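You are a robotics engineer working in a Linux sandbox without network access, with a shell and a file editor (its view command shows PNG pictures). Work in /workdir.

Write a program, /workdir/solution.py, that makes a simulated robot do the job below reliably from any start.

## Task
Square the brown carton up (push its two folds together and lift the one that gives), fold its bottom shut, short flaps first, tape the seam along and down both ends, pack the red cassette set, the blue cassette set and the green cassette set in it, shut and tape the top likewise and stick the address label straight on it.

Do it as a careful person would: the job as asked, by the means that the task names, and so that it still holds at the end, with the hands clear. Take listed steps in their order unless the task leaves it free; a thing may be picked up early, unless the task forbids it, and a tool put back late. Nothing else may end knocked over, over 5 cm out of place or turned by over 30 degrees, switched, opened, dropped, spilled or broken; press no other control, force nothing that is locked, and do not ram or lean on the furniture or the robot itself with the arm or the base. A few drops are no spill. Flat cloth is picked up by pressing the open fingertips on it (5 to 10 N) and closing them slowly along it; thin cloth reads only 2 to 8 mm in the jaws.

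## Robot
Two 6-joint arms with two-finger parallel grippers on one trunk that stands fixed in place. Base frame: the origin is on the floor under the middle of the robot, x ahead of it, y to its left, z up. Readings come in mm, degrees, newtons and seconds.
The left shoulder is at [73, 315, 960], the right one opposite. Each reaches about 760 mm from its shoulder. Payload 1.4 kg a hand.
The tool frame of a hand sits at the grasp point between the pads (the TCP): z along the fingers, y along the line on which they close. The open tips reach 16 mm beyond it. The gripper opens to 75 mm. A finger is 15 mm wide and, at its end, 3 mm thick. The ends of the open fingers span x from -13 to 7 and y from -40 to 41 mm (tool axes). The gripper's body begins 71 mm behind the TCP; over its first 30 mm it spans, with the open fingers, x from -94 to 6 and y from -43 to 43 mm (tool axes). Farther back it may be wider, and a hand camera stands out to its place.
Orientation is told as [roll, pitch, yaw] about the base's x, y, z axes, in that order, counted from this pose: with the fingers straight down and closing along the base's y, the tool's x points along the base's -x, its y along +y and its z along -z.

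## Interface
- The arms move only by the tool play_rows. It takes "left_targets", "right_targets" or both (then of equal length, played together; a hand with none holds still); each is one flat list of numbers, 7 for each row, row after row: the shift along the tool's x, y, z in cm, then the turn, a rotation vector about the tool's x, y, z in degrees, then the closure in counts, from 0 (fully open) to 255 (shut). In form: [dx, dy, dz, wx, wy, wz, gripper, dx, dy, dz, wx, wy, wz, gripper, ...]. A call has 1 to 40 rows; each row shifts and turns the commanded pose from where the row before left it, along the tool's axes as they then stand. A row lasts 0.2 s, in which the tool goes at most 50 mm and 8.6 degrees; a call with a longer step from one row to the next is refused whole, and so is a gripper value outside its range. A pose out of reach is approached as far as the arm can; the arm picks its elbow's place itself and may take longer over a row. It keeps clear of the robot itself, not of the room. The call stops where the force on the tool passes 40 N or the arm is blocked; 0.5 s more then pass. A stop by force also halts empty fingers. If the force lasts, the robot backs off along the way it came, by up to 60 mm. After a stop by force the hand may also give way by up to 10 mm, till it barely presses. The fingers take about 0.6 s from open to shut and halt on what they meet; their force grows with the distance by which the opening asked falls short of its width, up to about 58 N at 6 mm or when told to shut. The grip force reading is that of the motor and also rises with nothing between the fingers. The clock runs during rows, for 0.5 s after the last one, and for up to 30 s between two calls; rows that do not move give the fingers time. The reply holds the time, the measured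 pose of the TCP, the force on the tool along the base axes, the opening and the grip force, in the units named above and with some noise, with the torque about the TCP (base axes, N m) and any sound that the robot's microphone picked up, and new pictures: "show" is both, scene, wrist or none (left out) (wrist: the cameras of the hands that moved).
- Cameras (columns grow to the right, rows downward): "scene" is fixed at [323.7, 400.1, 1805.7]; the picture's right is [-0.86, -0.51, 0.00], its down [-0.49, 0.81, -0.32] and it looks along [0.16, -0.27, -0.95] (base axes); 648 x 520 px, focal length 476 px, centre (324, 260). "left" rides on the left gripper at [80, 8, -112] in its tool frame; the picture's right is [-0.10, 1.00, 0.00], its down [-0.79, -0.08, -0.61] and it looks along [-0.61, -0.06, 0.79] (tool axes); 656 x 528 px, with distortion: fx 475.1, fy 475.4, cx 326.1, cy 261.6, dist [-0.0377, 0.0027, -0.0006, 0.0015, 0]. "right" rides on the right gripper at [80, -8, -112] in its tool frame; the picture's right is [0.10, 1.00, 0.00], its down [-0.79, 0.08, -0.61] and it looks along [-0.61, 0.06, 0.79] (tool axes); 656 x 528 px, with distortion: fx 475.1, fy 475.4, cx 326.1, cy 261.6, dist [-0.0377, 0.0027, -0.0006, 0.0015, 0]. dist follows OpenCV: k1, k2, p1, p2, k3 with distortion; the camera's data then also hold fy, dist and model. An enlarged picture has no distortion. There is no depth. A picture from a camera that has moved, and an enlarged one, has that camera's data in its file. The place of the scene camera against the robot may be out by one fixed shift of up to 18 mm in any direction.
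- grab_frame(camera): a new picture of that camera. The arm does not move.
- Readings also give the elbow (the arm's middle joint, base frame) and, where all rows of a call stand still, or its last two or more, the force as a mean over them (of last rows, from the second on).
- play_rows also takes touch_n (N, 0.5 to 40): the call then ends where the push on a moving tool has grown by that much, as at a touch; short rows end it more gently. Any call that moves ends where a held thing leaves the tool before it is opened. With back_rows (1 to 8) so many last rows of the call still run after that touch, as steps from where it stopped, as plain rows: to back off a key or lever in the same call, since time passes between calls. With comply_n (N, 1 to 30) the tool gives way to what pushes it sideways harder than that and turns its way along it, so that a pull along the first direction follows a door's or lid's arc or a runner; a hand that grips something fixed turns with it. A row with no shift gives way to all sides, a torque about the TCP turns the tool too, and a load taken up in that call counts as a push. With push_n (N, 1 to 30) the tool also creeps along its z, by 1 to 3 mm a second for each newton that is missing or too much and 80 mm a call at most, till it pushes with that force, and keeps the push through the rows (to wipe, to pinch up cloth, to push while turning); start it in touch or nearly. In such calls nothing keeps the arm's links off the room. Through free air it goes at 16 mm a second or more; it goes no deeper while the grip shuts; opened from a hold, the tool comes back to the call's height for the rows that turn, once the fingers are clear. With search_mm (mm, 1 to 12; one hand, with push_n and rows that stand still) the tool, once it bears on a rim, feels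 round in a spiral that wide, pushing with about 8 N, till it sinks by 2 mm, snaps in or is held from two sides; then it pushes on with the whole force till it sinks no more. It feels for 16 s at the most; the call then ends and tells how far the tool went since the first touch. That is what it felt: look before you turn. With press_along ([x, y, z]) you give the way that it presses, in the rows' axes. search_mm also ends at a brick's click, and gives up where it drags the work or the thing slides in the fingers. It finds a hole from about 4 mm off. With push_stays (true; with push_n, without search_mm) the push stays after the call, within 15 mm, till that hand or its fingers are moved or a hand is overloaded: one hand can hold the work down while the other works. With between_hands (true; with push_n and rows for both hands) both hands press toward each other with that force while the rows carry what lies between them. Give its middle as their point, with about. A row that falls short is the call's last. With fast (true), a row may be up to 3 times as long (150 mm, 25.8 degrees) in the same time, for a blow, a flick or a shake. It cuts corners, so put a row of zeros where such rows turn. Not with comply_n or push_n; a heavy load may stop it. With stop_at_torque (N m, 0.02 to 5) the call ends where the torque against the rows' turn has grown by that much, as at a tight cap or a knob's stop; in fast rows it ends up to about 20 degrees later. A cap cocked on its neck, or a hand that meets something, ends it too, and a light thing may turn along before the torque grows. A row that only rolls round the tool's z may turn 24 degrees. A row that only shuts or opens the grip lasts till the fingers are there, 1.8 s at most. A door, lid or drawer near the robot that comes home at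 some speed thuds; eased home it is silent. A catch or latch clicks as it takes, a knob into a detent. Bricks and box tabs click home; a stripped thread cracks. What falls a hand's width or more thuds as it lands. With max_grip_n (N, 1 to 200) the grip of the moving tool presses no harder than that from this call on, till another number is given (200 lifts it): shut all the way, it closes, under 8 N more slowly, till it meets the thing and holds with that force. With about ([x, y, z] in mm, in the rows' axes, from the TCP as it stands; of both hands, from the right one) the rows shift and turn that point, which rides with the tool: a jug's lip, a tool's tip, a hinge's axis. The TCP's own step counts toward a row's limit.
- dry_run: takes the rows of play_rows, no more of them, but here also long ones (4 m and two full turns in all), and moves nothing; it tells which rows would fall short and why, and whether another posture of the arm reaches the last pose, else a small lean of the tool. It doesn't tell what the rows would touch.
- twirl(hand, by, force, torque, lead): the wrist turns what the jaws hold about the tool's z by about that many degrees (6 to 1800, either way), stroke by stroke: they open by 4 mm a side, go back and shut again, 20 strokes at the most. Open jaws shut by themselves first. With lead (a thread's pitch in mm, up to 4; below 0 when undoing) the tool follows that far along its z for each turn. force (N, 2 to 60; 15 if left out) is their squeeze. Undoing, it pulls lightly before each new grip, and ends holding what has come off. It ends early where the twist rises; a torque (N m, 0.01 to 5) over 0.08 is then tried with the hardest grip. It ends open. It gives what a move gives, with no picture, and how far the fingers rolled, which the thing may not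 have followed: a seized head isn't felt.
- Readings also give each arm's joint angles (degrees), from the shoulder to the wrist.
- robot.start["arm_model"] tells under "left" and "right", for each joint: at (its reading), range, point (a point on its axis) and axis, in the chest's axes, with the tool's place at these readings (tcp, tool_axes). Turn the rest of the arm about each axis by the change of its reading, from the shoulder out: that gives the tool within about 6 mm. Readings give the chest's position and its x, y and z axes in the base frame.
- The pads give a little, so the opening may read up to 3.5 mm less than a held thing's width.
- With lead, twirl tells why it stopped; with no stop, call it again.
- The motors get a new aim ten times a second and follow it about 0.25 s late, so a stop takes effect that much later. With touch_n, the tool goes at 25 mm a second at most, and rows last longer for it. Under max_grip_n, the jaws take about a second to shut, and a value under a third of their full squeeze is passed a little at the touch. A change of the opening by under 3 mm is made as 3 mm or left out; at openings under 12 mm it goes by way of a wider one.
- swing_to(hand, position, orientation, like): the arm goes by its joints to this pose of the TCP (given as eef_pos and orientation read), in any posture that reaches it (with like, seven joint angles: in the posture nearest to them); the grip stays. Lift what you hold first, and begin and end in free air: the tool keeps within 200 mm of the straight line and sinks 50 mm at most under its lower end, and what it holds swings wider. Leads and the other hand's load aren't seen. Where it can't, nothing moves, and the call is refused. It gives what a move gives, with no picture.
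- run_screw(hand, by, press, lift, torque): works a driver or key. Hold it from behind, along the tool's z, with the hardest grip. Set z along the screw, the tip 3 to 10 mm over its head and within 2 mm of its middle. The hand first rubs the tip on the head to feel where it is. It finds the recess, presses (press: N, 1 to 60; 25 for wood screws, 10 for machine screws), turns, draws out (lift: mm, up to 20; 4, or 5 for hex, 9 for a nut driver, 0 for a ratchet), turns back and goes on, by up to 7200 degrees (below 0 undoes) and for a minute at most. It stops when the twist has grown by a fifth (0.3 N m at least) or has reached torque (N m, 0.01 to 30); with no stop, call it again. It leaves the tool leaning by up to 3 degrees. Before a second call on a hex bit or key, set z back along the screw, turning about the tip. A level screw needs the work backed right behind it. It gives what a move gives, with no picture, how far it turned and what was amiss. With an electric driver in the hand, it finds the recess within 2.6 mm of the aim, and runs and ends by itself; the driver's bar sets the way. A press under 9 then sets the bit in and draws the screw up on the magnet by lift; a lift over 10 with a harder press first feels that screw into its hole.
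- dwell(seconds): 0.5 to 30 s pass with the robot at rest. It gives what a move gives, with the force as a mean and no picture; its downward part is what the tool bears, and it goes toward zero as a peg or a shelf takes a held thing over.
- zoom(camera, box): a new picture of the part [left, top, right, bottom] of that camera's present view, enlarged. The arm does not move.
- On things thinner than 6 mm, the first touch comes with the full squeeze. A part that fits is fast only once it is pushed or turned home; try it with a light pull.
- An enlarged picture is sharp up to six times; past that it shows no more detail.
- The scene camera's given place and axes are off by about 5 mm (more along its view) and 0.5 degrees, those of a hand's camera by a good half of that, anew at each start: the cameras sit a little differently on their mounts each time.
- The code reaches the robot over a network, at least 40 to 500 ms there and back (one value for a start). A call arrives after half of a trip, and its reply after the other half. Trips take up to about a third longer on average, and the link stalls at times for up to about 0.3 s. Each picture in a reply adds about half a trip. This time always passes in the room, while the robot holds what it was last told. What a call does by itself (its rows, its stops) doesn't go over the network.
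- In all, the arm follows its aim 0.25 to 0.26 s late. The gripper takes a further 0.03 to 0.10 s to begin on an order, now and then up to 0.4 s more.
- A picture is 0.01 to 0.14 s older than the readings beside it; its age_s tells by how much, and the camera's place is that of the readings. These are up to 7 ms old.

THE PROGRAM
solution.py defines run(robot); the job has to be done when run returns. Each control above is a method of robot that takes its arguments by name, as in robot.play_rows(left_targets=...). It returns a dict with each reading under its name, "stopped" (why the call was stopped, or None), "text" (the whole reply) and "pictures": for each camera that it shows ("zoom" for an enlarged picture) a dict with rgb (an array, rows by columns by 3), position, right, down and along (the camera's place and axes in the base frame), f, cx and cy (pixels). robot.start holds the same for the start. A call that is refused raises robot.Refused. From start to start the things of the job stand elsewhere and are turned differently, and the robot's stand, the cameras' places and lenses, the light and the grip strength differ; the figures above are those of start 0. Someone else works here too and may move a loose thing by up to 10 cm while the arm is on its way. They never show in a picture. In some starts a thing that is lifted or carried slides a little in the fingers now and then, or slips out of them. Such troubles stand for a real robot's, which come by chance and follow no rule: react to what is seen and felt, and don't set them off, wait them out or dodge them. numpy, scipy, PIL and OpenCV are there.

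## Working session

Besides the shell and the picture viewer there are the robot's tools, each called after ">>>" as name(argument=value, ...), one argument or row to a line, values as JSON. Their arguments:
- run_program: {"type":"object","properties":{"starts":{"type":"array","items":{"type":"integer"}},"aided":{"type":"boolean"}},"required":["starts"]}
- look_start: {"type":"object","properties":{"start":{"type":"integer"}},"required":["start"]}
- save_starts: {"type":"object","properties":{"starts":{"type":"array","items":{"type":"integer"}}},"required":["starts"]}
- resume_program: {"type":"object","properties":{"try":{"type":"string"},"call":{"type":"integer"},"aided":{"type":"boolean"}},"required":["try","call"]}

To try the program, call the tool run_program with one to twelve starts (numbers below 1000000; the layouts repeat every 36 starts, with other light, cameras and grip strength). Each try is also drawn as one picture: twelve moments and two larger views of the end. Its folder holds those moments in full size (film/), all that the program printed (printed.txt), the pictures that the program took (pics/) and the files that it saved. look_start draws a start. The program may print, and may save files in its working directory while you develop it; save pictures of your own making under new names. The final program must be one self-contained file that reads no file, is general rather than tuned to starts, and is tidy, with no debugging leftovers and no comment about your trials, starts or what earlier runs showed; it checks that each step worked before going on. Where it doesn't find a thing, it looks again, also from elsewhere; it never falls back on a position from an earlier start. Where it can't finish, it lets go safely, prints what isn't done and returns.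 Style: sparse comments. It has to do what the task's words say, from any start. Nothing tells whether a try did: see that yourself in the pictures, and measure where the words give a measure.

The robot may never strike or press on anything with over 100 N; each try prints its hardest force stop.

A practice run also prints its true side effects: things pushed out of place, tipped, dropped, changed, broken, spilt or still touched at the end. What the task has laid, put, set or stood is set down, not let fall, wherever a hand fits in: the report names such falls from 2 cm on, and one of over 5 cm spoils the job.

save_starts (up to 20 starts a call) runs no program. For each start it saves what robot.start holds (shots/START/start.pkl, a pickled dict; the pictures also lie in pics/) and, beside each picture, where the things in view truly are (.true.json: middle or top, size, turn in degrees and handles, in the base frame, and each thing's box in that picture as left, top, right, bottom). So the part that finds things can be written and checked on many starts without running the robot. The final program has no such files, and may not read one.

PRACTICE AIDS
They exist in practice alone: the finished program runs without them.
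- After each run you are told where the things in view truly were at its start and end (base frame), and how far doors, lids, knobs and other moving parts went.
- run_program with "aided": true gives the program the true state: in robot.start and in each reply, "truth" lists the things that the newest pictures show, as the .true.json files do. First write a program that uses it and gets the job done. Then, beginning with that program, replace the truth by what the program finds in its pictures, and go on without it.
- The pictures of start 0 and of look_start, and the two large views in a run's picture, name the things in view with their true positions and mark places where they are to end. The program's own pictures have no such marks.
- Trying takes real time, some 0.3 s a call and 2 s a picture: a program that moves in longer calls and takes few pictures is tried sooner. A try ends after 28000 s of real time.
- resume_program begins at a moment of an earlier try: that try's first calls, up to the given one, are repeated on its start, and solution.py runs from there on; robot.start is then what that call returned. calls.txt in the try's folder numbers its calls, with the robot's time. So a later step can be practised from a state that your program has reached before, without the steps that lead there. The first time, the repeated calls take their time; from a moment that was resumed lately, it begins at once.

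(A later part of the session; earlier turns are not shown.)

```bash
cd /workdir; cat src/kin.py src/space.py src/cam.py src/box.py
```

```text
import itertools

import cv2
import numpy as np
from scipy import ndimage
from scipy.optimize import least_squares
from scipy.spatial.transform import Rotation as Rot

X, Y, Z = np.eye(3)
SIDES = ('left', 'right')
OTHER = {'left': 'right', 'right': 'left'}
SIGN = {'left': -1.0, 'right': 1.0}
DOWN = np.diag([-1.0, 1.0, -1.0])
AHEAD = np.array([[0, 0, 1.0], [0, 1, 0], [-1, 0, 0]])
LIMITS = np.array([[-148, 173], [-88, 118], [2, 175], [-88, 88], [2, 178], [-118, 118]], float)
UPPER, FORE, FORE_ANGLE = 264.0, np.hypot(245, 60), np.arctan2(60, 245)
TIP = np.array([0, 0, 16.0])
TABLE = 740.0
STIFFNESS = np.array([360, 400, 400, 14, 13.5, 14])


def vec(*v):
    return np.array(v, float)


def norm(v):
    return np.linalg.norm(v, axis=-1)


def unit(v):
    return np.asarray(v, float) / norm(v)[..., None]


def sin(deg):
    return np.sin(np.radians(deg))


def cos(deg):
    return np.cos(np.radians(deg))


def heading(deg):
    return vec(cos(deg), sin(deg), 0)


def bearing(v):
    return np.degrees(np.arctan2(v[1], v[0]))


def wrap(deg, period=360.0):
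    return (deg + period / 2) % period - period / 2


def rot(axis, deg):
    """Rotation matrix, or a stack of them for an array of angles."""
    k = np.cross(np.eye(3), unit(axis))
    deg = np.asarray(deg, float)[..., None, None]
    return np.eye(3) + sin(deg) * k + (1 - cos(deg)) * (k @ k)


def rotvec(R):
    return np.degrees(Rot.from_matrix(R).as_rotvec())


def from_rotvec(w):
    return Rot.from_rotvec(np.radians(w)).as_matrix()


def from_rpy(rpy):
    return Rot.from_euler('xyz', rpy, degrees=True).as_matrix() @ DOWN


def frame(z, y):
    """Tool axes with the fingers along z, closing as nearly as can be along y."""
    z = unit(z)
    y = unit(y - z * (z @ y))
    return np.column_stack([np.cross(y, z), y, z])


def forward(side, q):
    """TCP, tool axes and the (origin, axes) of upper arm, forearm and wrist, for one or many postures."""
    s, q = SIGN[side], np.moveaxis(np.asarray(q, float), -1, 0)
    R0 = rot(Z, s * q[0])
    shoulder = vec(60, -300 * s, 960) + R0 @ vec(20, 0, 0)
    R1 = R0 @ rot(Y, q[1])
    elbow = shoulder + R1 @ vec(0, 0, UPPER)
    R2 = R1 @ rot(Y, q[2] - 90)
    wrist = elbow + R2 @ vec(245, 0, 60)
    R3 = R2 @ rot(Y, q[3])
    R5 = R3 @ rot(Z, -s * (q[4] - 90)) @ rot(X, s * q[5])
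    tcp = wrist + R3 @ vec(74, 0, 0) + R5 @ vec(166.3, 0, -44)
    return tcp, R5 @ AHEAD, ((shoulder, R1), (elbow, R2), (wrist, R3))


def inverse(side, p, R):
    """Joint angles for one or many poses, and the degrees left to the nearest limit."""
    s = SIGN[side]
    x, y, z = np.moveaxis(p - R @ vec(44, 0, 166.3) - vec(60, -300 * s, 960), -1, 0)
    azimuth = np.degrees(np.arctan2(y, x))
    M = rot(Z, -azimuth) @ R @ AHEAD.T
    pitch = wrap(np.degrees(np.arctan2(-M[..., 2, 0], M[..., 0, 0])) - 60) + 60
    yaw = np.degrees(np.arcsin(np.clip(M[..., 1, 0], -1, 1)))
    M = rot(Z, -yaw) @ rot(Y, -pitch) @ M
    roll = np.degrees(np.arctan2(M[..., 2, 1], M[..., 1, 1]))
    r, h = np.hypot(x, y) - 20 - 74 * cos(pitch), z + 74 * sin(pitch)
    d = np.hypot(r, h)
    bend = np.arccos(np.clip((d * d - UPPER ** 2 - FORE ** 2) / (2 * UPPER * FORE), -1, 1))
    lean = np.degrees(np.arctan2(r, h) - np.arctan2(FORE * np.sin(bend), UPPER + FORE * np.cos(bend)))
    elbow = np.degrees(bend + FORE_ANGLE)
    q = np.stack([s * azimuth, lean, elbow, pitch - lean - elbow + 90, 90 - s * yaw, s * roll], -1)
    room = np.minimum(q - LIMITS[:, 0], LIMITS[:, 1] - q).min(-1)
    return q, np.minimum(room, (UPPER + FORE - d) / 2)


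def jacobian(side, q):
    """Shift in mm and turn in degrees of the tool for each degree of each joint."""
    p, R, _ = forward(side, np.vstack([q, q + 0.01 * np.eye(6)]))
    return np.hstack([p[1:] - p[0], rotvec(R[1:] @ R[0].T)]).T / 0.01


def yielding(side, q, force, at):
    """By how many degrees the soft joints give way when the tool's point at pushes with force."""
    torque = jacobian(side, q).T @ np.concatenate([np.degrees(force), np.cross(forward(side, q)[1] @ at, force)]) / 1000
    return np.degrees(torque / STIFFNESS)


def braced(side, p, R, force, at=TIP):
    """The pose to ask for so that the soft joints hold the tool at (p, R) while its point at pushes with force."""
    q = inverse(side, p, R)[0]
    return forward(side, q + yielding(side, q, force, at))[:2]
# Balls (x, y, z, radius) that cover the arm's links, the hand and one finger.
LINK_BALLS = (
    np.array([(0, 0, z, 42) for z in (70, 135, 200, 264)], float),
    np.array([(x, 0, 60, r) for x, r in ((40, 40), (90, 34), (140, 32), (190, 34), (245, 44))], float),
    np.array([(40, 0, 0, 34), (74, 0, 38, 34), (74, 0, 62, 32)], float))
HAND_BALLS = np.array([(x, y, -78, 14) for x in (-83, -57, -31, -5) for y in (-31, 0, 31)]
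                      + [(-85, 0, -102, 14), (-44, 0, -112, 30), (-44, 0, -140, 30), (-44, 0, -168, 34)]
                      + [(x, 0, -126, 9) for x in (5, 25, 45, 65)] + [(88, 0, -123, 21)], float)
FINGER_BALLS = np.array([(1, 1, 12, 4), (2, 2, -3, 4), (-16, 2, -3, 4), (0, 5, -25, 6), (-16, 5, -25, 6),
                         (-34, 5, -25, 6), (-3, 10, -50, 10), (-27, 10, -50, 10), (-52, 10, -50, 10),
                         (-84, 10, -61, 10)], float)


class Block:
    """A box with its middle, its axes and its full size."""

    def __init__(self, middle, axes, size):
        self.middle, self.size = np.array(middle, float), np.array(size, float)
        self.axes = rot(Z, axes) if np.isscalar(axes) else axes

    def distance(self, points):
        d = np.abs((points - self.middle) @ self.axes) - self.size / 2
        return norm(np.maximum(d, 0)) + np.minimum(d.max(-1), 0)


def place_balls(balls, p, R):
    centres = p[..., None, :] + balls[:, :3] @ np.swapaxes(R, -1, -2)
    return np.concatenate([centres, np.broadcast_to(balls[:, 3:], centres.shape[:-1] + (1,))], -1)


def arm_balls(side, q, width, load=None, tips=True):
    """Balls round the arm in postures q; without tips the finger ends are left out."""
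    p, R, links = forward(side, q)
    finger = FINGER_BALLS[0 if tips else 3:] + vec(0, width / 2, 0, 0)
    hand = [HAND_BALLS, finger, finger * vec(1, -1, 1, 1)] + ([] if load is None else [load])
    parts = [place_balls(b, *link) for b, link in zip(LINK_BALLS, links)]
    return np.concatenate(parts + [place_balls(np.concatenate(hand), p, R)], -2)


def gap(balls, blocks):
    """The least distance between the balls and the blocks."""
    least = np.full(balls.shape[:-2], 1e3)
    for block in blocks:
        least = np.minimum(least, (block.distance(balls[..., :3]) - balls[..., 3]).min(-1))
    return least


def gap_between(a, b):
    """The least distance between two arms; the robot wants more room round the links than round the hands."""
    ra, rb = (c[..., 3] + 9 * (np.arange(c.shape[-2]) < 12) for c in (a, b))
    return (norm(a[..., :, None, :3] - b[..., None, :, :3]) - ra[..., :, None] - rb[..., None, :]).min((-1, -2))


TABLE_TOP = Block((600, 0, TABLE - 50), 0, (1200, 2400, 100))
ROBOT_BODY = [Block((0, 0, 870), 0, (330, 900, 50)), Block((0, 0, 1200), 0, (70, 70, 700)),
              Block((0, 0, 1620), 0, (260, 420, 220))]


def hand(azimuth, tilt, roll=0.0):
    """Tool axes: fingers lean from straight down toward azimuth, then the hand rolls about them."""
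    return rot(Z, azimuth) @ rot(Y, -np.asarray(tilt, float)) @ DOWN @ rot(Z, roll)


def hands(azimuths, tilts, rolls):
    return hand(*np.array(list(itertools.product(azimuths, tilts, rolls)), float).T)


def easel(foot, yaw):
    """The leaning leaflet and its stand; foot is the middle of its lower edge, which runs along yaw."""
    back = np.cross(heading(yaw), Z)
    back *= np.sign(back[0])
    axes = frame(Z * cos(27) + back * sin(27), back)
    return Block(vec(*foot[:2], TABLE) + axes @ vec(0, 60, 140), axes, (425, 125, 325))
class View:
    """A picture without distortion and the camera that took it."""

    def __init__(self, picture):
        self.rgb = np.ascontiguousarray(picture['rgb'])
        self.K = np.array([[picture['f'], 0, picture['cx'] - 0.5],
                           [0, picture.get('fy', picture['f']), picture['cy'] - 0.5], [0, 0, 1]])
        if picture.get('dist') is not None:
            self.rgb = cv2.undistort(self.rgb, self.K, np.array(picture['dist'], float))
        self.p = np.array(picture['position'], float)
        self.R = Rot.from_matrix(np.column_stack([picture[k] for k in ('right', 'down', 'along')])).as_matrix()
        self.size = self.rgb.shape[1::-1]

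    def project(self, points):
        d = (np.asarray(points, float) - self.p) @ self.R
        return d[..., :2] / np.maximum(d[..., 2:], 1.0) * self.K.diagonal()[:2] + self.K[:2, 2]

    def rays(self, pixels):
        xy = (np.asarray(pixels, float) - self.K[:2, 2]) / self.K.diagonal()[:2]
        return np.concatenate([xy, np.ones_like(xy[..., :1])], -1) @ self.R.T

    def on_level(self, pixels, z):
        d = self.rays(pixels)
        return self.p + d * (z - self.p[2]) / d[..., 2:]
LENGTH, WIDTH, DEPTH, FLAP = 200.0, 140.0, 96.0, 72.0
SHORT, LONG = [(0, 1), (0, -1)], [(1, 1), (1, -1)]


class Carton:
    """The squared carton: its middle, and axes along its length, across it and out of the end being worked on."""

    def __init__(self, middle, axes):
        self.middle = np.array(middle, float)
        self.axes = rot(Z, axes) if np.isscalar(axes) else axes

    def at(self, *local):
        return self.middle + self.axes @ vec(*local)

    def flap_axes(self, flap, angle):
        """Outward, along the crease and toward the free edge, for a flap (axis, sign) folded in by angle."""
        out, up = self.axes[:, flap[0]] * flap[1], self.axes[:, 2]
        crease = np.cross(up, out)
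        return rot(crease, -np.asarray(angle, float)) @ np.column_stack([out, crease, up])

    def on_flap(self, flap, angle, radius, along=0.0, off=0.0):
        axis, sign = flap
        hinge = self.middle + self.axes[:, axis] * sign * ((LENGTH, WIDTH)[axis] / 2 + 2) + self.axes[:, 2] * (44, 48)[axis]
        local = np.stack(np.broadcast_arrays(off, along, radius), -1)[..., None]
        return hinge + (self.flap_axes(flap, angle) @ local)[..., 0]

    def flap(self, flap, angle=0.0):
        size = 4, (WIDTH, LENGTH)[flap[0]], FLAP
        return Block(self.on_flap(flap, angle, FLAP / 2)[..., None, :], self.flap_axes(flap, angle), size)

    def body(self, above=0.0, below=FLAP):
        return Block(self.at(0, 0, (above - below) / 2), self.axes, (LENGTH + 8, WIDTH + 8, DEPTH + above + below))

    def walls(self):
        return [Block(self.on_flap(f, 0, -60), self.flap_axes(f, 0), (4, (WIDTH, LENGTH)[f[0]], 120)) for f in SHORT + LONG]
```

```bash
cd /workdir; cat src/motion.py
```

```text
class Trouble(Exception):
    """A step did not work."""


def glide(a, b, speed=30.0, turn=6.0, about=None, steps=None):
    """Poses along the straight way from pose a to pose b; about is the tool point that goes straight."""
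    about = np.zeros(3) if about is None else about
    w = rotvec(a[1].T @ b[1])
    pa, pb = a[0] + a[1] @ about, b[0] + b[1] @ about
    far = max(np.linalg.norm(pb - pa), np.linalg.norm(b[0] - a[0]))
    n = steps or int(max(1, np.ceil(far / speed), np.ceil(np.linalg.norm(w) / turn)))
    path = []
    for t in np.arange(1, n + 1) / n:
        R = a[1] @ from_rotvec(w * t)
        path.append((pa + (pb - pa) * t - R @ about, R))
    return path


class Arms:
    """Keeps the commanded poses of both hands and plays paths on them."""

    def __init__(self, robot):
        self.robot = robot
        self.reply = robot.start
        self.aim = {s: self.pose(s) for s in SIDES}
        self.command = dict(self.aim)
        self.trim = {s: np.zeros(6) for s in SIDES}
        self.weight = {s: None for s in SIDES}
        self.closure = {s: 0 if self.opening(s) > 70 else 255 for s in SIDES}
        self.load = {s: None for s in SIDES}
        self.random = np.random.default_rng(0)

    def pose(self, side):
        return np.array(self.reply[side + '_eef_pos']), from_rpy(self.reply[side + '_orientation'])

    def joints(self, side):
        return np.delete(self.reply[side + '_joint angles'], 2)

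    def opening(self, side):
        return self.reply[side + '_opening']

    def force(self, side):
        return np.array(self.reply.get(side + '_mean force', self.reply[side + '_wrist_force']))

    def borne(self, side, p, R, *closure):
        """The pose to ask for so that the hand with its load comes to (p, R)."""
        if self.weight[side] is None and not self.trim[side].any():
            return p, R, *closure
        q = inverse(side, p, R)[0]
        sag = 0 if self.weight[side] is None else yielding(side, q, *self.weight[side])
        return *forward(side, q + sag + self.trim[side])[:2], *closure

    def rows(self, side, path):
        p0, R0 = self.command[side]
        rows = []
        for p, R, *closure in path:
            if closure:
                self.closure[side] = closure[0]
            rows += [*(R0.T @ (p - p0) / 10), *rotvec(R0.T @ R), self.closure[side]]
            p0, R0 = p, R
        return [float(v) for v in rows]

    def refine(self, paths):
        """Splits the steps that are too long for one row."""
        fine, last = {s: [] for s in paths}, dict(self.command)
        for row in zip(*paths.values()):
            steps = max(len(glide(last[s], pose, 48, 8.3)) for s, pose in zip(paths, row))
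            for s, pose in zip(paths, row):
                fine[s] += glide(last[s], pose, steps=steps)[:-1] + [pose]
                last[s] = pose
        return fine

    def play(self, paths, **options):
        """Plays {side: poses} together; returns why it stopped early, or None."""
        count = max(len(p) for p in paths.values())
        paths = {s: list(p) + [p[-1] if p else self.aim[s]] * (count - len(p)) for s, p in paths.items()}
        fine = self.refine({s: [self.borne(s, *pose) for pose in p] for s, p in paths.items()})
        for first in range(0, len(next(iter(fine.values()))), 40):
            part = {s: p[first:first + 40] for s, p in fine.items()}
            targets = {s + '_targets': self.rows(s, p) for s, p in part.items()}
            self.reply = self.robot.play_rows(**targets, **options)
            stopped = self.reply['stopped'] or ('out of reach' in self.reply['text'] and 'out of reach')
            for s, p in part.items():
                self.command[s] = self.pose(s) if stopped else p[-1][:2]
                self.aim[s] = self.pose(s) if stopped else paths[s][-1][:2]
            if self.reply['stopped']:
                self.command = {s: self.pose(s) for s in SIDES}
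            if stopped:
                print('STOP', self.reply['time'], self.reply['text'][-300:].replace('\n', ' '))
                return stopped
        return None

    def level(self, side):
        """In free air: trims the joints until they read as they are meant to."""
        for _ in range(2):
            self.trim[side] = self.trim[side] + self.posture(side) - inverse(side, *self.pose(side))[0]
            self.play({side: [self.aim[side]] * 2})

    def move(self, side, p, R=None, speed=30.0, turn=6.0, about=None, rest=0, **options):
        goal = (np.array(p, float), self.aim[side][1] if R is None else R)
        return self.play({side: glide(self.aim[side], goal, speed, turn, about) + [goal] * rest}, **options)

    def shift(self, side, d, **options):
        return self.move(side, self.aim[side][0] + d, **options)

    def grip(self, side, width, **options):
        self.closure[side] = int(np.clip(255 * (1 - width / 75), 0, 255))
        self.play({side: [self.aim[side]]}, **options)
        return self.opening(side)

    def posture(self, side):
        return inverse(side, *self.aim[side])[0]

    def width(self, side):
        return max(self.opening(side), 75 * (1 - self.closure[side] / 255))

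    def balls(self, side):
        return arm_balls(side, self.posture(side), self.width(side), self.load[side])

    def clearance(self, side, q, blocks, other=True):
        balls = arm_balls(side, q, self.width(side), self.load[side])
        clear = np.minimum(gap(balls, blocks), gap(balls[..., 4:, :], ROBOT_BODY))
        return np.minimum(clear, gap_between(balls, self.balls(OTHER[side]))) if other else clear

    def route(self, side, goal, blocks, margin=25.0):
        """Postures from here to the goal between which the joints can turn evenly without a knock."""
        start = self.posture(side)
        ends = np.clip(self.clearance(side, np.array([start, goal]), blocks) - 3, -50, margin)
        tcp = forward(side, np.array([start, goal]))[0]

        def free(a, b):
            q = np.linspace(a, b, int(np.abs(a - b).max() / 2.5) + 2)
            p = forward(side, q)[0]
            need = np.minimum(margin, (ends + 0.2 * norm(p[:, None] - tcp)).min(-1))
            return (self.clearance(side, q, blocks) >= need).all()

        if free(start, goal):
            return [start, goal]
        trees = [[start]], [[goal]]
        for pose, tree in zip((self.aim[side], forward(side, goal)), trees):
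            for d in (Z * 60, Z * 150, pose[1][:, 2] * -80, pose[1][:, 2] * -80 + Z * 80):
                q, room = inverse(side, pose[0] + d, pose[1])
                if room > 1 and free(tree[0][0], q):
                    tree.append([tree[0][0], q])
        pairs = sorted(itertools.product(*trees), key=lambda t: len(t[0]) + len(t[1]))
        for a, b in pairs:
            if free(a[-1], b[-1]):
                return a + b[::-1]
        for attempt in range(400):
            q = (start + goal) / 2 + vec(0, -20, -10, 0, 0, 0) + self.random.normal(0, 12 + attempt / 10, 6)
            q = np.clip(q, LIMITS[:, 0] + 8, LIMITS[:, 1] - 8)
            q[2] = max(q[2], 35)
            if self.clearance(side, q, blocks) < margin or norm(inverse(side, *forward(side, q)[:2])[0] - q) > 1:
                continue
            reached = []
            for tree in trees:
                branch = next((b for b in tree[:12] if free(b[-1], q)), None)
                if branch is not None:
                    reached.append(branch)
                    tree.append(branch + [q])
            if len(reached) == 2:
                return reached[0] + [q] + reached[1][::-1]
        raise Trouble(f'no free way for the {side} arm')

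    def travel_path(self, side, p, R, blocks, speed=42.0, turn=7.5, margin=25.0):
        goal, room = inverse(side, np.array(p, float), R)
        if room < 0 or self.clearance(side, goal, blocks) < -3:
            raise Trouble(f'the {side} arm cannot get to its place')
        stops = self.route(side, goal, blocks, margin)
        q = np.concatenate([np.linspace(a, b, 60) for a, b in zip(stops, stops[1:])])
        ps, Rs, _ = forward(side, q)
        cost = np.maximum.reduce([norm(np.diff(ps, axis=0)) / speed, np.abs(np.diff(q, axis=0)).max(-1) / 12,
                                  norm(rotvec(np.swapaxes(Rs[:-1], 1, 2) @ Rs[1:])) / turn])
        cost = np.concatenate([[0], np.cumsum(cost + 1e-6)])
        at = np.linspace(0, cost[-1], int(cost[-1]) + 2)[1:]
        at = np.insert(at, -1, at[-1] - 0.3 * at[0])
        return list(zip(*forward(side, np.column_stack([np.interp(at, cost, j) for j in q.T]))[:2]))

    def travel(self, side, p, R, blocks, speed=42.0, turn=7.5, margin=25.0, **options):
        return self.play({side: self.travel_path(side, p, R, blocks, speed, turn, margin)}, **options)

    def score(self, side, p, R, width, blocks, touched=(), other=True, load=None):
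        """How good paths (last but one axis of p) are: joint room and clearance, capped where ample."""
        q, room = inverse(side, p, R)
        score = np.minimum(room.min(-1), 15) - 30 * (np.abs(np.diff(q, axis=-2)) > 120).any((-1, -2))
        for part in np.array_split(np.flatnonzero(score > 0), 1 + room.size // 400):
            balls = arm_balls(side, q[part], width, load)
            clear = np.minimum(gap(balls, blocks), gap(balls[..., 4:, :], ROBOT_BODY))
            clear = np.minimum(clear, gap(arm_balls(side, q[part], width, tips=False), touched) + 6)
            if other:
                clear = np.minimum(clear, gap_between(balls, self.balls(OTHER[side])) - 4)
            score[part] = np.minimum(score[part], clear.min(-1) * 0.75)
        return score

    def lag(self, side, at=TIP):
        (p, R), (aim, axes) = self.pose(side), self.aim[side]
        return aim + axes @ at - p - R @ at

    def feel(self, side, way, far, step=5.0, at=TIP):
        """Creeps along way until the tool's point at stays behind; returns where that point is, or None."""
        free = self.lag(side, at) @ way
        for _ in range(int(np.ceil(far / step))):
            self.shift(side, way * step, speed=step / 2)
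            if self.reply['stopped'] or self.lag(side, at) @ way - free > 2.5:
                p, R = self.pose(side)
                return p + R @ at
        return None

    def park(self, side, blocks):
        self.travel(side, *forward(side, vec(-40, -5, 88, 75, 90, 0))[:2], blocks)

    def point(self, side, at=TIP):
        p, R = self.pose(side)
        return p + R @ at

    def settle(self, side, goal, at=TIP, within=0.8, mask=1.0):
        """Corrects the command until the tool's point at reads as goal."""
        for _ in range(4):
            miss = (goal - self.point(side, at)) * mask
            if norm(miss) < within:
                break
            self.shift(side, miss * min(1.0, 8 / norm(miss)), speed=4)

    def travel_both(self, goals, blocks):
        """Brings both hands to their goals, one after the other, in an order that leaves room."""
        for first in (*SIDES, None):
            if first is None:
                first = 'left'
                self.park('right', blocks)
            home = self.aim[first]
            try:
                path = self.travel_path(first, *goals[first], blocks)
                self.aim[first] = goals[first]
                self.travel_path(OTHER[first], *goals[OTHER[first]], blocks)
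            except Trouble:
                continue
            finally:
                self.aim[first] = home
            self.play({first: path})
            return self.travel(OTHER[first], *goals[OTHER[first]], blocks)
        raise Trouble('the arms cannot both get to their places')
```

```bash
cd /workdir; cat src/steps.py src/shut.py src/tape.py
```

```text
def tumble(a, box, across, span, rest, spot, blocks):
    """Takes the carton between both hands, turns its near side up and sets it down at spot."""
    turn = rot(across, 90)
    high = TABLE + 20 + norm(vec(*np.sort(box.body(FLAP, FLAP).size * (1 - np.abs(across @ box.axes)))[1:])) / 2
    start, end = (box.middle, box.axes), (vec(*spot[:2], TABLE + rest), turn @ box.axes)
    up = [(vec(*p[:2], high), R) for p, R in (start, end)]
    track = [start] + glide(start, up[0], 20) + glide(*up, 20, 6) + glide(up[1], end, 12)
    middles, turns = np.array([p for p, _ in track]), np.array([R @ box.axes.T for _, R in track])
    ahead, plans = np.cross(across, Z), {}
    for side in SIDES:
        inward = across * SIGN[side]
        grips = [frame(inward * sin(b) + cos(b) * (ahead * sin(f) - Z * cos(f)), s * (ahead * cos(f) + Z * sin(f)))
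                 for b in (45, 50, 55, 60) for f in range(40, 91, 10) for s in (1, -1)]
        Rs = turns @ np.array(grips)[:, None]
        ps = middles - inward * (span / 2 + 4) - Rs @ TIP
        slab = Block(vec(*box.middle[:2], high), frame(Z, across), (300, span, 300))
        score = a.score(side, ps, Rs, 50, blocks, [slab], other=False)
        best = np.argmax(score)
        print(side, score[best], best)
        plans[side] = ps[best], Rs[best], inward
    for side, (ps, Rs, inward) in plans.items():
        a.closure[side] = 85
        a.travel(side, ps[0] - inward * 35, Rs[0], blocks + [box.body(FLAP, FLAP)])
    a.play({s: glide(a.aim[s], (ps[0], Rs[0]), 12) for s, (ps, Rs, _) in plans.items()})
    held = {s: [braced(s, p + inward * 2, R, inward * 8) for p, R in zip(ps, Rs)] for s, (ps, Rs, inward) in plans.items()}
    a.play({s: glide(a.aim[s], held[s][0], 3) for s in SIDES}, show='scene')
    print('squeeze', *ang(a.reply), [(a.lag(s), a.force(s)) for s in SIDES])
    n = len(track)
    for part in (slice(1, n // 2), slice(n // 2, n)):
        a.play({s: held[s][part] for s in SIDES}, show='scene')
        print('turn', *ang(a.reply), [(a.lag(s), a.force(s)) for s in SIDES])
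    a.play({s: glide(a.aim[s], (ps[-1] - inward * 8, Rs[-1]), 5) + [(ps[-1] - inward * 35, Rs[-1])]
            for s, (ps, Rs, inward) in plans.items()}, show='scene')
    print('down', *ang(a.reply))
    return Carton(*end)


CASSETTE = vec(112, 37, 72)


def cassette_balls(local, turn):
    """Balls round a cassette set, in the tool's axes, for a grip at local with tool axes turn."""
    centres = (np.array(list(itertools.product((-40, 0, 40), (0,), (-18, 18)))) - local) @ turn
    return np.column_stack([centres, np.full(6, 24)])


def carry_cassette(a, thing, goals, blocks, hover=110.0):
    """Picks a cassette set up from above and sets it down at the best of the goals (middle, yaw)."""
    local = vec(0, 0, 20)
    grips = np.array([frame(vec(sin(t), 0, -cos(t)), Y * s) for t in (0, -15, 15, -30, 30) for s in (1, -1)])
    rise = np.outer((0, 50, hover), Z)

    def scores(middle, axes):
        Rs = np.repeat((axes @ grips)[:, None], 3, 1)
        return a.score('left', middle + axes @ local + rise + 0 * Rs[..., 0], Rs, 60, blocks)

    table = np.minimum(scores(thing.middle, thing.axes), [scores(p, rot(Z, yaw)) for p, yaw in goals])
    g, k = np.unravel_index(np.argmax(table - 2 * np.abs(grips[:, 0, 2]) - 0.2 * np.arange(len(goals))[:, None]), table.shape)
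    print('cassette', table[g, k], goals[g], k)
    p, R = thing.middle + thing.axes @ local, thing.axes @ grips[k]
    a.closure['left'] = 50
    a.travel('left', p + Z * 60, R, blocks + [thing])
    a.move('left', p, speed=15)
    print(a.grip('left', 0, max_grip_n=20))
    a.shift('left', Z * hover)
    a.load['left'] = cassette_balls(local, grips[k])
    goal = Block(goals[g][0], goals[g][1], CASSETTE)
    p, R = goal.middle + goal.axes @ local, goal.axes @ grips[k]
    a.travel('left', p + Z * hover, R, blocks)
    a.play({'left': glide(a.aim['left'], (p + Z * 12, R)) + glide((p + Z * 12, R), (p - Z, R), 5)})
    a.load['left'] = None
    a.grip('left', 55)
    a.shift('left', Z * 70)
    return goal


def slide_flat(a, now, goal, blocks):
    """Presses on the flat carton with both hands and slides it from pose now toward pose goal."""
    track = [now] + glide(now, goal, 15, 4)
    P, A = np.array([t[0] for t in track]), np.array([t[1] for t in track])
    plans = {}
    for side, u in (('left', -70), ('right', 210)):
        Rs = hands(range(-60, 61, 30), (10, 25), range(-90, 91, 45))
        tips = P + A @ vec(u, 0, 12)
        ps = tips - (Rs @ TIP)[:, None]
        score = a.score(side, ps, np.repeat(Rs[:, None], len(P), 1), 0, blocks, other=False)
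        best = np.argmax(score + 3 * Rs[:, 2, 2] * -1)
        plans[side] = tips, Rs[best]
        a.closure[side] = 255
        a.travel(side, ps[best, 0] + Z * 25, Rs[best], blocks)
    paths = {}
    for side, (tips, R) in plans.items():
        a.shift(side, -Z * 12)
        level = a.feel(side, -Z, 25)[2] + 2
        paths[side] = [braced(side, vec(*t[:2], level - 2) - R @ TIP, R, -Z * 8) for t in tips]
        a.move(side, *paths[side][0], speed=5)
    a.play({s: p + [p[-1]] for s, p in paths.items()})
    print([(a.lag(s), a.force(s)) for s in SIDES])
    a.play({s: glide(a.aim[s], (a.aim[s][0] + Z * 50, a.aim[s][1]), 15) for s in SIDES}, show='scene')


def open_carton(a, c, u, blocks):
    v = np.cross(Z, u)
    at = lambda uu, vv, z=0.0: c + u * (uu - 100) + v * vv + Z * z
    lean = lambda t: hand(bearing(v), t, 90)
    flat = Block(at(170, 0, 6), bearing(u), (340, 240, 12))
    a.closure = {s: 255 for s in SIDES}
    a.travel('left', at(115, -135, 40) - lean(22) @ TIP, lean(22), blocks + [flat])
    a.shift('left', -Z * 24, speed=15)
    level = a.feel('left', -Z, 25)[2] - TABLE + 2
    for vv in (-135, -123):
        a.move('left', at(115, vv, level + 5.5) - lean(22) @ TIP, speed=6)
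        a.settle('left', at(115, vv, level + 5.5), mask=Z)
    a.shift('left', v * 12, speed=4)
    a.feel('left', -Z, 12, step=3)
    tip = a.point('left')
    a.move('left', *braced('left', tip + Z * 2 - lean(42) @ TIP, lean(42), -Z * 12), turn=3, about=TIP)
    R = hand(bearing(-u) - 30, 45, 70)
    a.travel('right', at(365, 0, 40) - R @ TIP, R, blocks + [flat])
    a.shift('right', -Z * 24, speed=15)
    level = a.feel('right', -Z, 25, step=4)[2] - TABLE + 1
    arc = lambda t: at(200, 0, level - 1) + (u * cos(t) + Z * sin(t)) * np.interp(t, [2, 30, 90], [134, 126, 110]) + (u * sin(t) - Z * cos(t)) * 4
    a.move('right', at(365, 0, level) - R @ TIP)
    a.move('right', at(334, 0, level) - R @ TIP, speed=8)
    a.play({'right': [(arc(t) - R @ TIP, R) for t in np.arange(4, 41, 3)]}, show='scene'); print(*ang(a.reply))
    over = hand(bearing(-u) - 20, 40, 20)
    turn = glide((arc(40), R), (arc(40), over), steps=14)
    a.play({'right': [(arc(t) - T @ TIP, T) for t, (_, T) in zip(np.linspace(44, 100, 14), turn)]}, show='scene'); print(*ang(a.reply))
    a.play({'right': [(arc(t) - over @ TIP, over) for t in [*np.arange(105, 146, 5), *[145] * 8]]}, show='scene'); print(*ang(a.reply), a.force('right'))
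    a.play({'right': [(arc(t) - over @ TIP, over) for t in np.arange(140, 59, -8)]}, show='scene'); print(*ang(a.reply))
    a.shift('left', Z * 12 - v * 8, speed=5)
    a.shift('left', Z * 30 - v * 30)


def best_pair(a, plans, width, count=8):
    """Of each hand's (score, positions, axes), the best two paths on which the arms stay apart."""
    tops = {s: np.argsort(-plans[s][0])[:count] for s in SIDES}
    balls = {s: arm_balls(s, inverse(s, plans[s][1][i], plans[s][2][i])[0][:, ::-max(1, plans[s][1].shape[1] // 6)], width[s]) for s, i in tops.items()}
    apart = np.array([gap_between(b, balls['right']).min(-1) for b in balls['left']])
    left, right = (plans[s][0][tops[s]] for s in SIDES)
    total = np.minimum(np.minimum.outer(left, right), (apart - 12) / 2) + 0.05 * np.add.outer(left, right)
    best = np.unravel_index(np.argmax(total), total.shape)
    print('pair', total[best], left[best[0]], right[best[1]], apart[best])
    return {s: (plans[s][1][tops[s][i]], plans[s][2][tops[s][i]]) for s, i in zip(SIDES, best)}


def stand_up(a, box, spot, blocks):
    """Pinches the upper bottom flap of the lying carton, turns it up and sets the carton down lengthwise at spot."""
    level = box.axes[:, 0] * np.sign(box.axes[1, 0])
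    flap, flaps = (1, np.sign(box.axes[2, 1])), [(i, s) for i in (0, 1) for s in (1, -1)]
    options = []
    for side, bend in itertools.product(SIDES, (25, 35)):
        swing = -wrap(bearing(level) - 90, 180) - 90 * SIGN[side]
        track = []
        for t in np.linspace(0, 1, 25):
            pitch, on = 90 * min(1, 1.6 * t), np.clip(1.5 * t - 0.4, 0, 1)
            middle = box.middle + (spot - box.middle) * on
            middle[2] = TABLE + 74 * cos(pitch) + 120 * sin(pitch) + 25 * min(1, 4 * t)
            track.append((Carton(middle, rot(Z, swing * on) @ rot(level, pitch) @ box.axes), min(0, pitch - bend)))
        ps, Rs = [], []
        for along, lean, flip in itertools.product((-50, -25, 0, 25, 50), range(-50, 51, 10), (1, -1)):
            ps.append([c.on_flap(flap, b, 44, along) for c, b in track])
            Rs.append([c.flap_axes(flap, b) @ rot(X, 180 + lean) @ rot(Z, 90 * flip) for c, b in track])
        ps, Rs = np.array(ps), np.array(Rs)
        near = ps[:, :1] - np.outer((0, 30, 60), (1, 1, 1)) * Rs[:, :1, :, 2]
        score = np.minimum(a.score(side, ps[:, ::2], Rs[:, ::2], 10, blocks, other=False),
                           a.score(side, near, np.repeat(Rs[:, :1], 3, 1), 75, blocks + [box.flap(f, 0) for f in flaps if f != flap], other=False) + 3)
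        best = np.argmax(score)
        print(side, bend, score[best], np.unravel_index(best, (5, 11, 2)), (score > 5).sum())
        options.append((score[best], side, ps[best], Rs[best], track[-1][0]))
    _, side, ps, Rs, goal = max(options, key=lambda o: o[0])
    why(side, ps, Rs, blocks)
    around = blocks + [box.body(FLAP, FLAP)]
    a.park(OTHER[side], around)
    a.closure[side] = 0
    a.travel(side, ps[0] - Rs[0][:, 2] * 70, Rs[0], around)
    a.move(side, ps[0], Rs[0], speed=15)
    a.grip(side, 0, max_grip_n=30, show='scene')
    print('pinch', *ang(a.reply), a.opening(side), a.lag(side), a.force(side))
    for i in range(0, 24, 8):
        a.play({side: [t for j in range(i, i + 8) for t in glide((ps[j], Rs[j]), (ps[j + 1], Rs[j + 1]))]}, show='scene')
        print('turn', *ang(a.reply), a.lag(side), a.force(side))
    for i in range(3):
        a.shift(side, -Z * 9, speed=5, show='scene')
        print('lower', *ang(a.reply), a.lag(side), a.force(side))
    a.grip(side, 40)
    a.shift(side, -a.aim[side][1][:, 2] * 60, show='scene')
    print('down', *ang(a.reply))


def sheared(box, angle, sign):
    """Middle of the long wall on the side sign when the walls meet at angle."""
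    return box.at(sign * 70 * cos(angle), sign * (70 * sin(angle) + 2), 0)


def square_and_place(a, box, angle, goal, blocks, far=140):
    """Pinches both long flaps, shears the tube past square and back, and slides it to goal."""
    way = glide((box.middle, box.axes), (goal.middle, goal.axes), 20, 5)
    angles = [*np.arange(angle + 5, far, 5), far, *np.arange(far - 5, 89, -5)] if far else []
    track = [(box, angle)] + [(Carton(*w), angle) for w in way] + [(goal, t) for t in angles]
    plans = {}
    for side in SIDES:
        grips = [(vec(along, 0, 94), frame(vec(sin(t), 0, -cos(t)), Y * s))
                 for along in (-50, -25, 0, 25, 50) for t in range(-10, 51, 10) for s in (1, -1)]
        ps = np.array([[sheared(c, t, -SIGN[side]) + c.axes @ p for c, t in track] for p, _ in grips])
        Rs = np.array([[c.axes @ R for c, _ in track] for _, R in grips])
        near = ps[:, :1] - np.outer((0, 30, 60), (1, 1, 1)) * Rs[:, :1, :, 2]
        score = np.minimum(a.score(side, ps[:, ::2], Rs[:, ::2], 10, blocks, other=False),
                           a.score(side, near, np.repeat(Rs[:, :1], 3, 1), 50, blocks + [box.flap(f) for f in SHORT], other=False))
        plans[side] = score - [abs(p[0]) / 50 for p, _ in grips], ps, Rs
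    plans = best_pair(a, plans, dict.fromkeys(SIDES, 10))
    a.closure = {s: 85 for s in SIDES}
    a.travel_both({s: (ps[0] - Rs[0][:, 2] * 65, Rs[0]) for s, (ps, Rs) in plans.items()}, blocks + [box.body(FLAP)])
    a.play({s: glide(a.aim[s], (ps[0], Rs[0]), 15) + [(ps[0], Rs[0], 255)] for s, (ps, Rs) in plans.items()}, max_grip_n=30)
    a.play({s: list(zip(ps, Rs)) for s, (ps, Rs) in plans.items()})
    a.play({s: [(ps[-1], Rs[-1], 130)] + glide(a.aim[s], (ps[-1] - Rs[-1][:, 2] * 65, Rs[-1]), 15) for s, (ps, Rs) in plans.items()}, show='scene')
    print('placed', *ang(a.reply))


POKES = hands(range(-180, 180, 20), (15, 30, 42, 55), range(-180, 180, 30))


def fold_plans(a, box, flaps, angles, radius, blocks, along):
    plans = {}
    for side, flap in flaps.items():
        ps = box.on_flap(flap, angles, radius, along[side], 5 + 17 * (angles == angles[0])) - (POKES @ TIP)[:, None]
        Rs = np.repeat(POKES[:, None], len(angles), 1)
        plans[side] = a.score(side, ps, Rs, 0, blocks, [box.flap(flap, angles), box.body()], other=False), ps, Rs
    return {s: Rs[0] for s, (_, Rs) in best_pair(a, plans, 0, 60).items()}
CREASE = 160.0, 330.0


def fold_tips(box, flap, angles, radius, along):
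    """Where a fingertip bears on a flap at these angles, and the force that it takes."""
    angles = np.asarray(angles, float)
    push = -box.flap_axes(flap, angles)[..., 0] * (CREASE[flap[0]] / radius * np.clip(angles / 15, 0, 1))[:, None]
    return box.on_flap(flap, angles, radius, along, 4), push


def tip_path(side, tips, forces, Rs, at=TIP):
    return [braced(side, t - R @ at, R, f, at) for t, f, R in zip(tips, forces, np.broadcast_to(Rs, (len(tips), 3, 3)))]


def tip_plan(a, side, tips, Rs, blocks, touched, width=0, at=TIP, other=False):
    Rs = np.repeat(Rs[:, None], len(tips), 1) if Rs.ndim == 3 else Rs
    ps = tips - Rs @ at
    return a.score(side, ps, Rs, width, blocks, touched, other), ps, Rs


def best_of(plan, tag=''):
    i = np.argmax(plan[0])
    print(tag, 'best', plan[0][i], (plan[0] > 6).sum(), 'z', plan[2][i, 0, :, 2].round(2).tolist(), 'x', plan[2][i, 0, :, 0].round(2).tolist())
    return plan[2][i, 0]


def shut_flaps(a, box, blocks):
    near, far, first, second = (0, -1), (0, 1), (1, 1), (1, -1)
    length, across = box.axes[:, 0], box.axes[:, 1]
    upright = [box.flap(f) for f in LONG]
    lead = vec(25, 30, 35, 40, 45, 50, 55, 60, 65, 70, 80, 90, 100, 100, 100, 100)
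    trail = vec(25, 30, 35, 40, 45, 48, 51, 54, 56, 58, 60, 62, 65, 76, 87, 97)
    finger = vec(0, -39, 16)
    spread = rot(length, np.interp(trail, (0, 97), (35, 17))) @ frame(-Z, -length)
    lt, lf = fold_tips(box, near, lead, 42, 28)
    rt, rf = fold_tips(box, far, trail, 62, -25)
    plans = {'left': tip_plan(a, 'left', lt, POKES, blocks + upright, [box.flap(near, lead), box.body()]),
             'right': tip_plan(a, 'right', rt, spread[None], blocks + upright, [], 75, finger)}
    print('right', plans['right'][0], spread[-1, :, 2])
    R = best_pair(a, plans, {'left': 0, 'right': 75}, 200)['left'][1][0]
    print(R[:, 2], R[:, 0])
    a.closure = {'left': 255, 'right': 0}
    paths = {'left': tip_path('left', lt, lf, R), 'right': tip_path('right', rt, rf, spread, finger)}
    a.travel_both({s: p[0] for s, p in paths.items()}, blocks + [box.body()] + upright + [box.flap(f, 48) for f in SHORT])
    for part in (slice(0, 7), slice(7, 13), slice(13, 16)):
        a.play({s: p[part] for s, p in paths.items()}, show='scene'); st(a, 'short')
    print('right tip', (a.point('right') - box.middle) @ box.axes)
    a.play({'left': glide(a.aim['left'], (lt[-1] + Z * 25 - length * 10 - R @ TIP, R), 8)}, show='scene'); st(a, 'released')

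    angles = vec(-18, -8, 0, 10, 20, 30, 40, 50, 60)
    lt, lf = fold_tips(box, first, np.r_[angles, 70, 80, 92], 55, 30)
    R = best_of(tip_plan(a, 'left', lt[:9], POKES, blocks + [box.flap(second)], [box.flap(first, angles), box.body()], other=True), 'L1')
    path = tip_path('left', lt, lf, R)
    a.travel('left', *path[0], blocks + upright + [box.body()])
    for part in (slice(0, 5), slice(5, 9)):
        a.play({'left': path[part]}, show='scene'); st(a, 'L1')
    a.shift('right', Z * 25 - across * 3, speed=8)
    a.shift('right', Z * 75 - across * 15, show='scene'); st(a, 'right off')
    a.play({'left': path[9:]}, show='scene'); st(a, 'L1')

    angles = vec(-18, -8, 0, 10, 20, 30, 40, 50, 60, 70, 80, 92)
    rt, rf = fold_tips(box, second, angles, 50, 10)
    R = best_of(tip_plan(a, 'right', rt, POKES, blocks, [box.flap(second, angles), box.body()], other=True), 'L2')
    path = tip_path('right', rt, rf, R)
    a.closure['right'] = 255
    a.travel('right', *path[0], blocks + [box.flap(second), box.body()])
    for part in (slice(0, 7), slice(7, 12)):
        a.play({'right': path[part]}, show='scene'); st(a, 'L2')


def pinch_fold(a, side, box, flap, alongs, leans, far, blocks, others, then=None):
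    """Pinches an upright flap and turns it in about its crease."""
    angles = np.linspace(0, far, 11)
    grips = list(itertools.product(alongs, (42, 50), leans, (90, -90)))
    ps = np.array([box.on_flap(flap, angles, radius, along) for along, radius, _, _ in grips])
    Rs = np.array([box.flap_axes(flap, angles) @ rot(X, 180 - lean) @ rot(Z, roll) for _, _, lean, roll in grips])
    near = ps[:, :1] - np.outer((0, 30, 60), (1, 1, 1)) * Rs[:, :1, :, 2]
    score = np.minimum(a.score(side, ps[:, ::2], Rs[:, ::2], 6, blocks + others, [box.body()]),
                       a.score(side, near, np.repeat(Rs[:, :1], 3, 1), 40, blocks + others + [box.body()]))
    best = np.argmax(score)
    print('pinch', side, flap, grips[best], score[best], (score > 6).sum())
    ps, Rs = ps[best], Rs[best]
    a.grip(side, 40)
    a.travel(side, near[best, -1], Rs[0], blocks + others + [box.body(), box.flap(flap)])
    a.move(side, ps[0], speed=15)
    a.grip(side, 0, max_grip_n=30, show='scene'); st(a, 'pinch')
    path = [braced(side, p, R, -Z * 2, np.zeros(3)) for p, R in zip(ps, Rs)]
    for part in (slice(0, 4), slice(4, 11)):
        a.play({side: path[part]}, show='scene'); st(a, 'fold'); print('   T', a.reply[side + '_wrist_torque'])
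    if then:
        then()
    a.play({side: list(zip(ps[9:5:-1], Rs[9:5:-1]))})
    a.grip(side, 25)
    a.shift(side, -Rs[6][:, 2] * 60, speed=15, show='scene'); st(a, 'out')
ROLLER = 12.0
GUN_BALLS = np.array([(0, 0, z, 13) for z in (-16, 0, 16)] + [(x, 36, 0, 15) for x in (-170, -225, -255, -282)]
                     + [(-99 + 28 * cos(t), 59 + 28 * sin(t), 0, 30) for t in range(0, 360, 45)]
                     + [(-25, 20, 0, 28), (-50, 30, 0, 28), (-145, 70, -20, 12)])


def gun_grip(back, slant, flip):
    """The tool's pose in the gun's frame: origin in the roller, x toward the nose, y toward the roll."""
    return vec(-back, 36, 0), frame(vec(sin(slant), 0, -cos(slant)), Y * flip)


def gun_pose(box, along, height, tilt, side=0.0):
    """The gun upright over the seam with its handle raised by tilt."""
    length = box.axes[:, 0]
    return box.at(along, side, DEPTH / 2 + 1.5 + height), np.column_stack([length, Z, np.cross(length, Z)]) @ rot(Z, -tilt)


def holding(pose, grip):
    return pose[0] + pose[1] @ grip[0], pose[1] @ grip[1]


def take_up_gun(a, grip):
    a.load['right'] = np.column_stack([(GUN_BALLS[:, :3] - grip[0]) @ grip[1], GUN_BALLS[:, 3]])
    a.weight['right'] = Z * 4.5, (vec(-120, 38, -3) - grip[0]) @ grip[1]
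```

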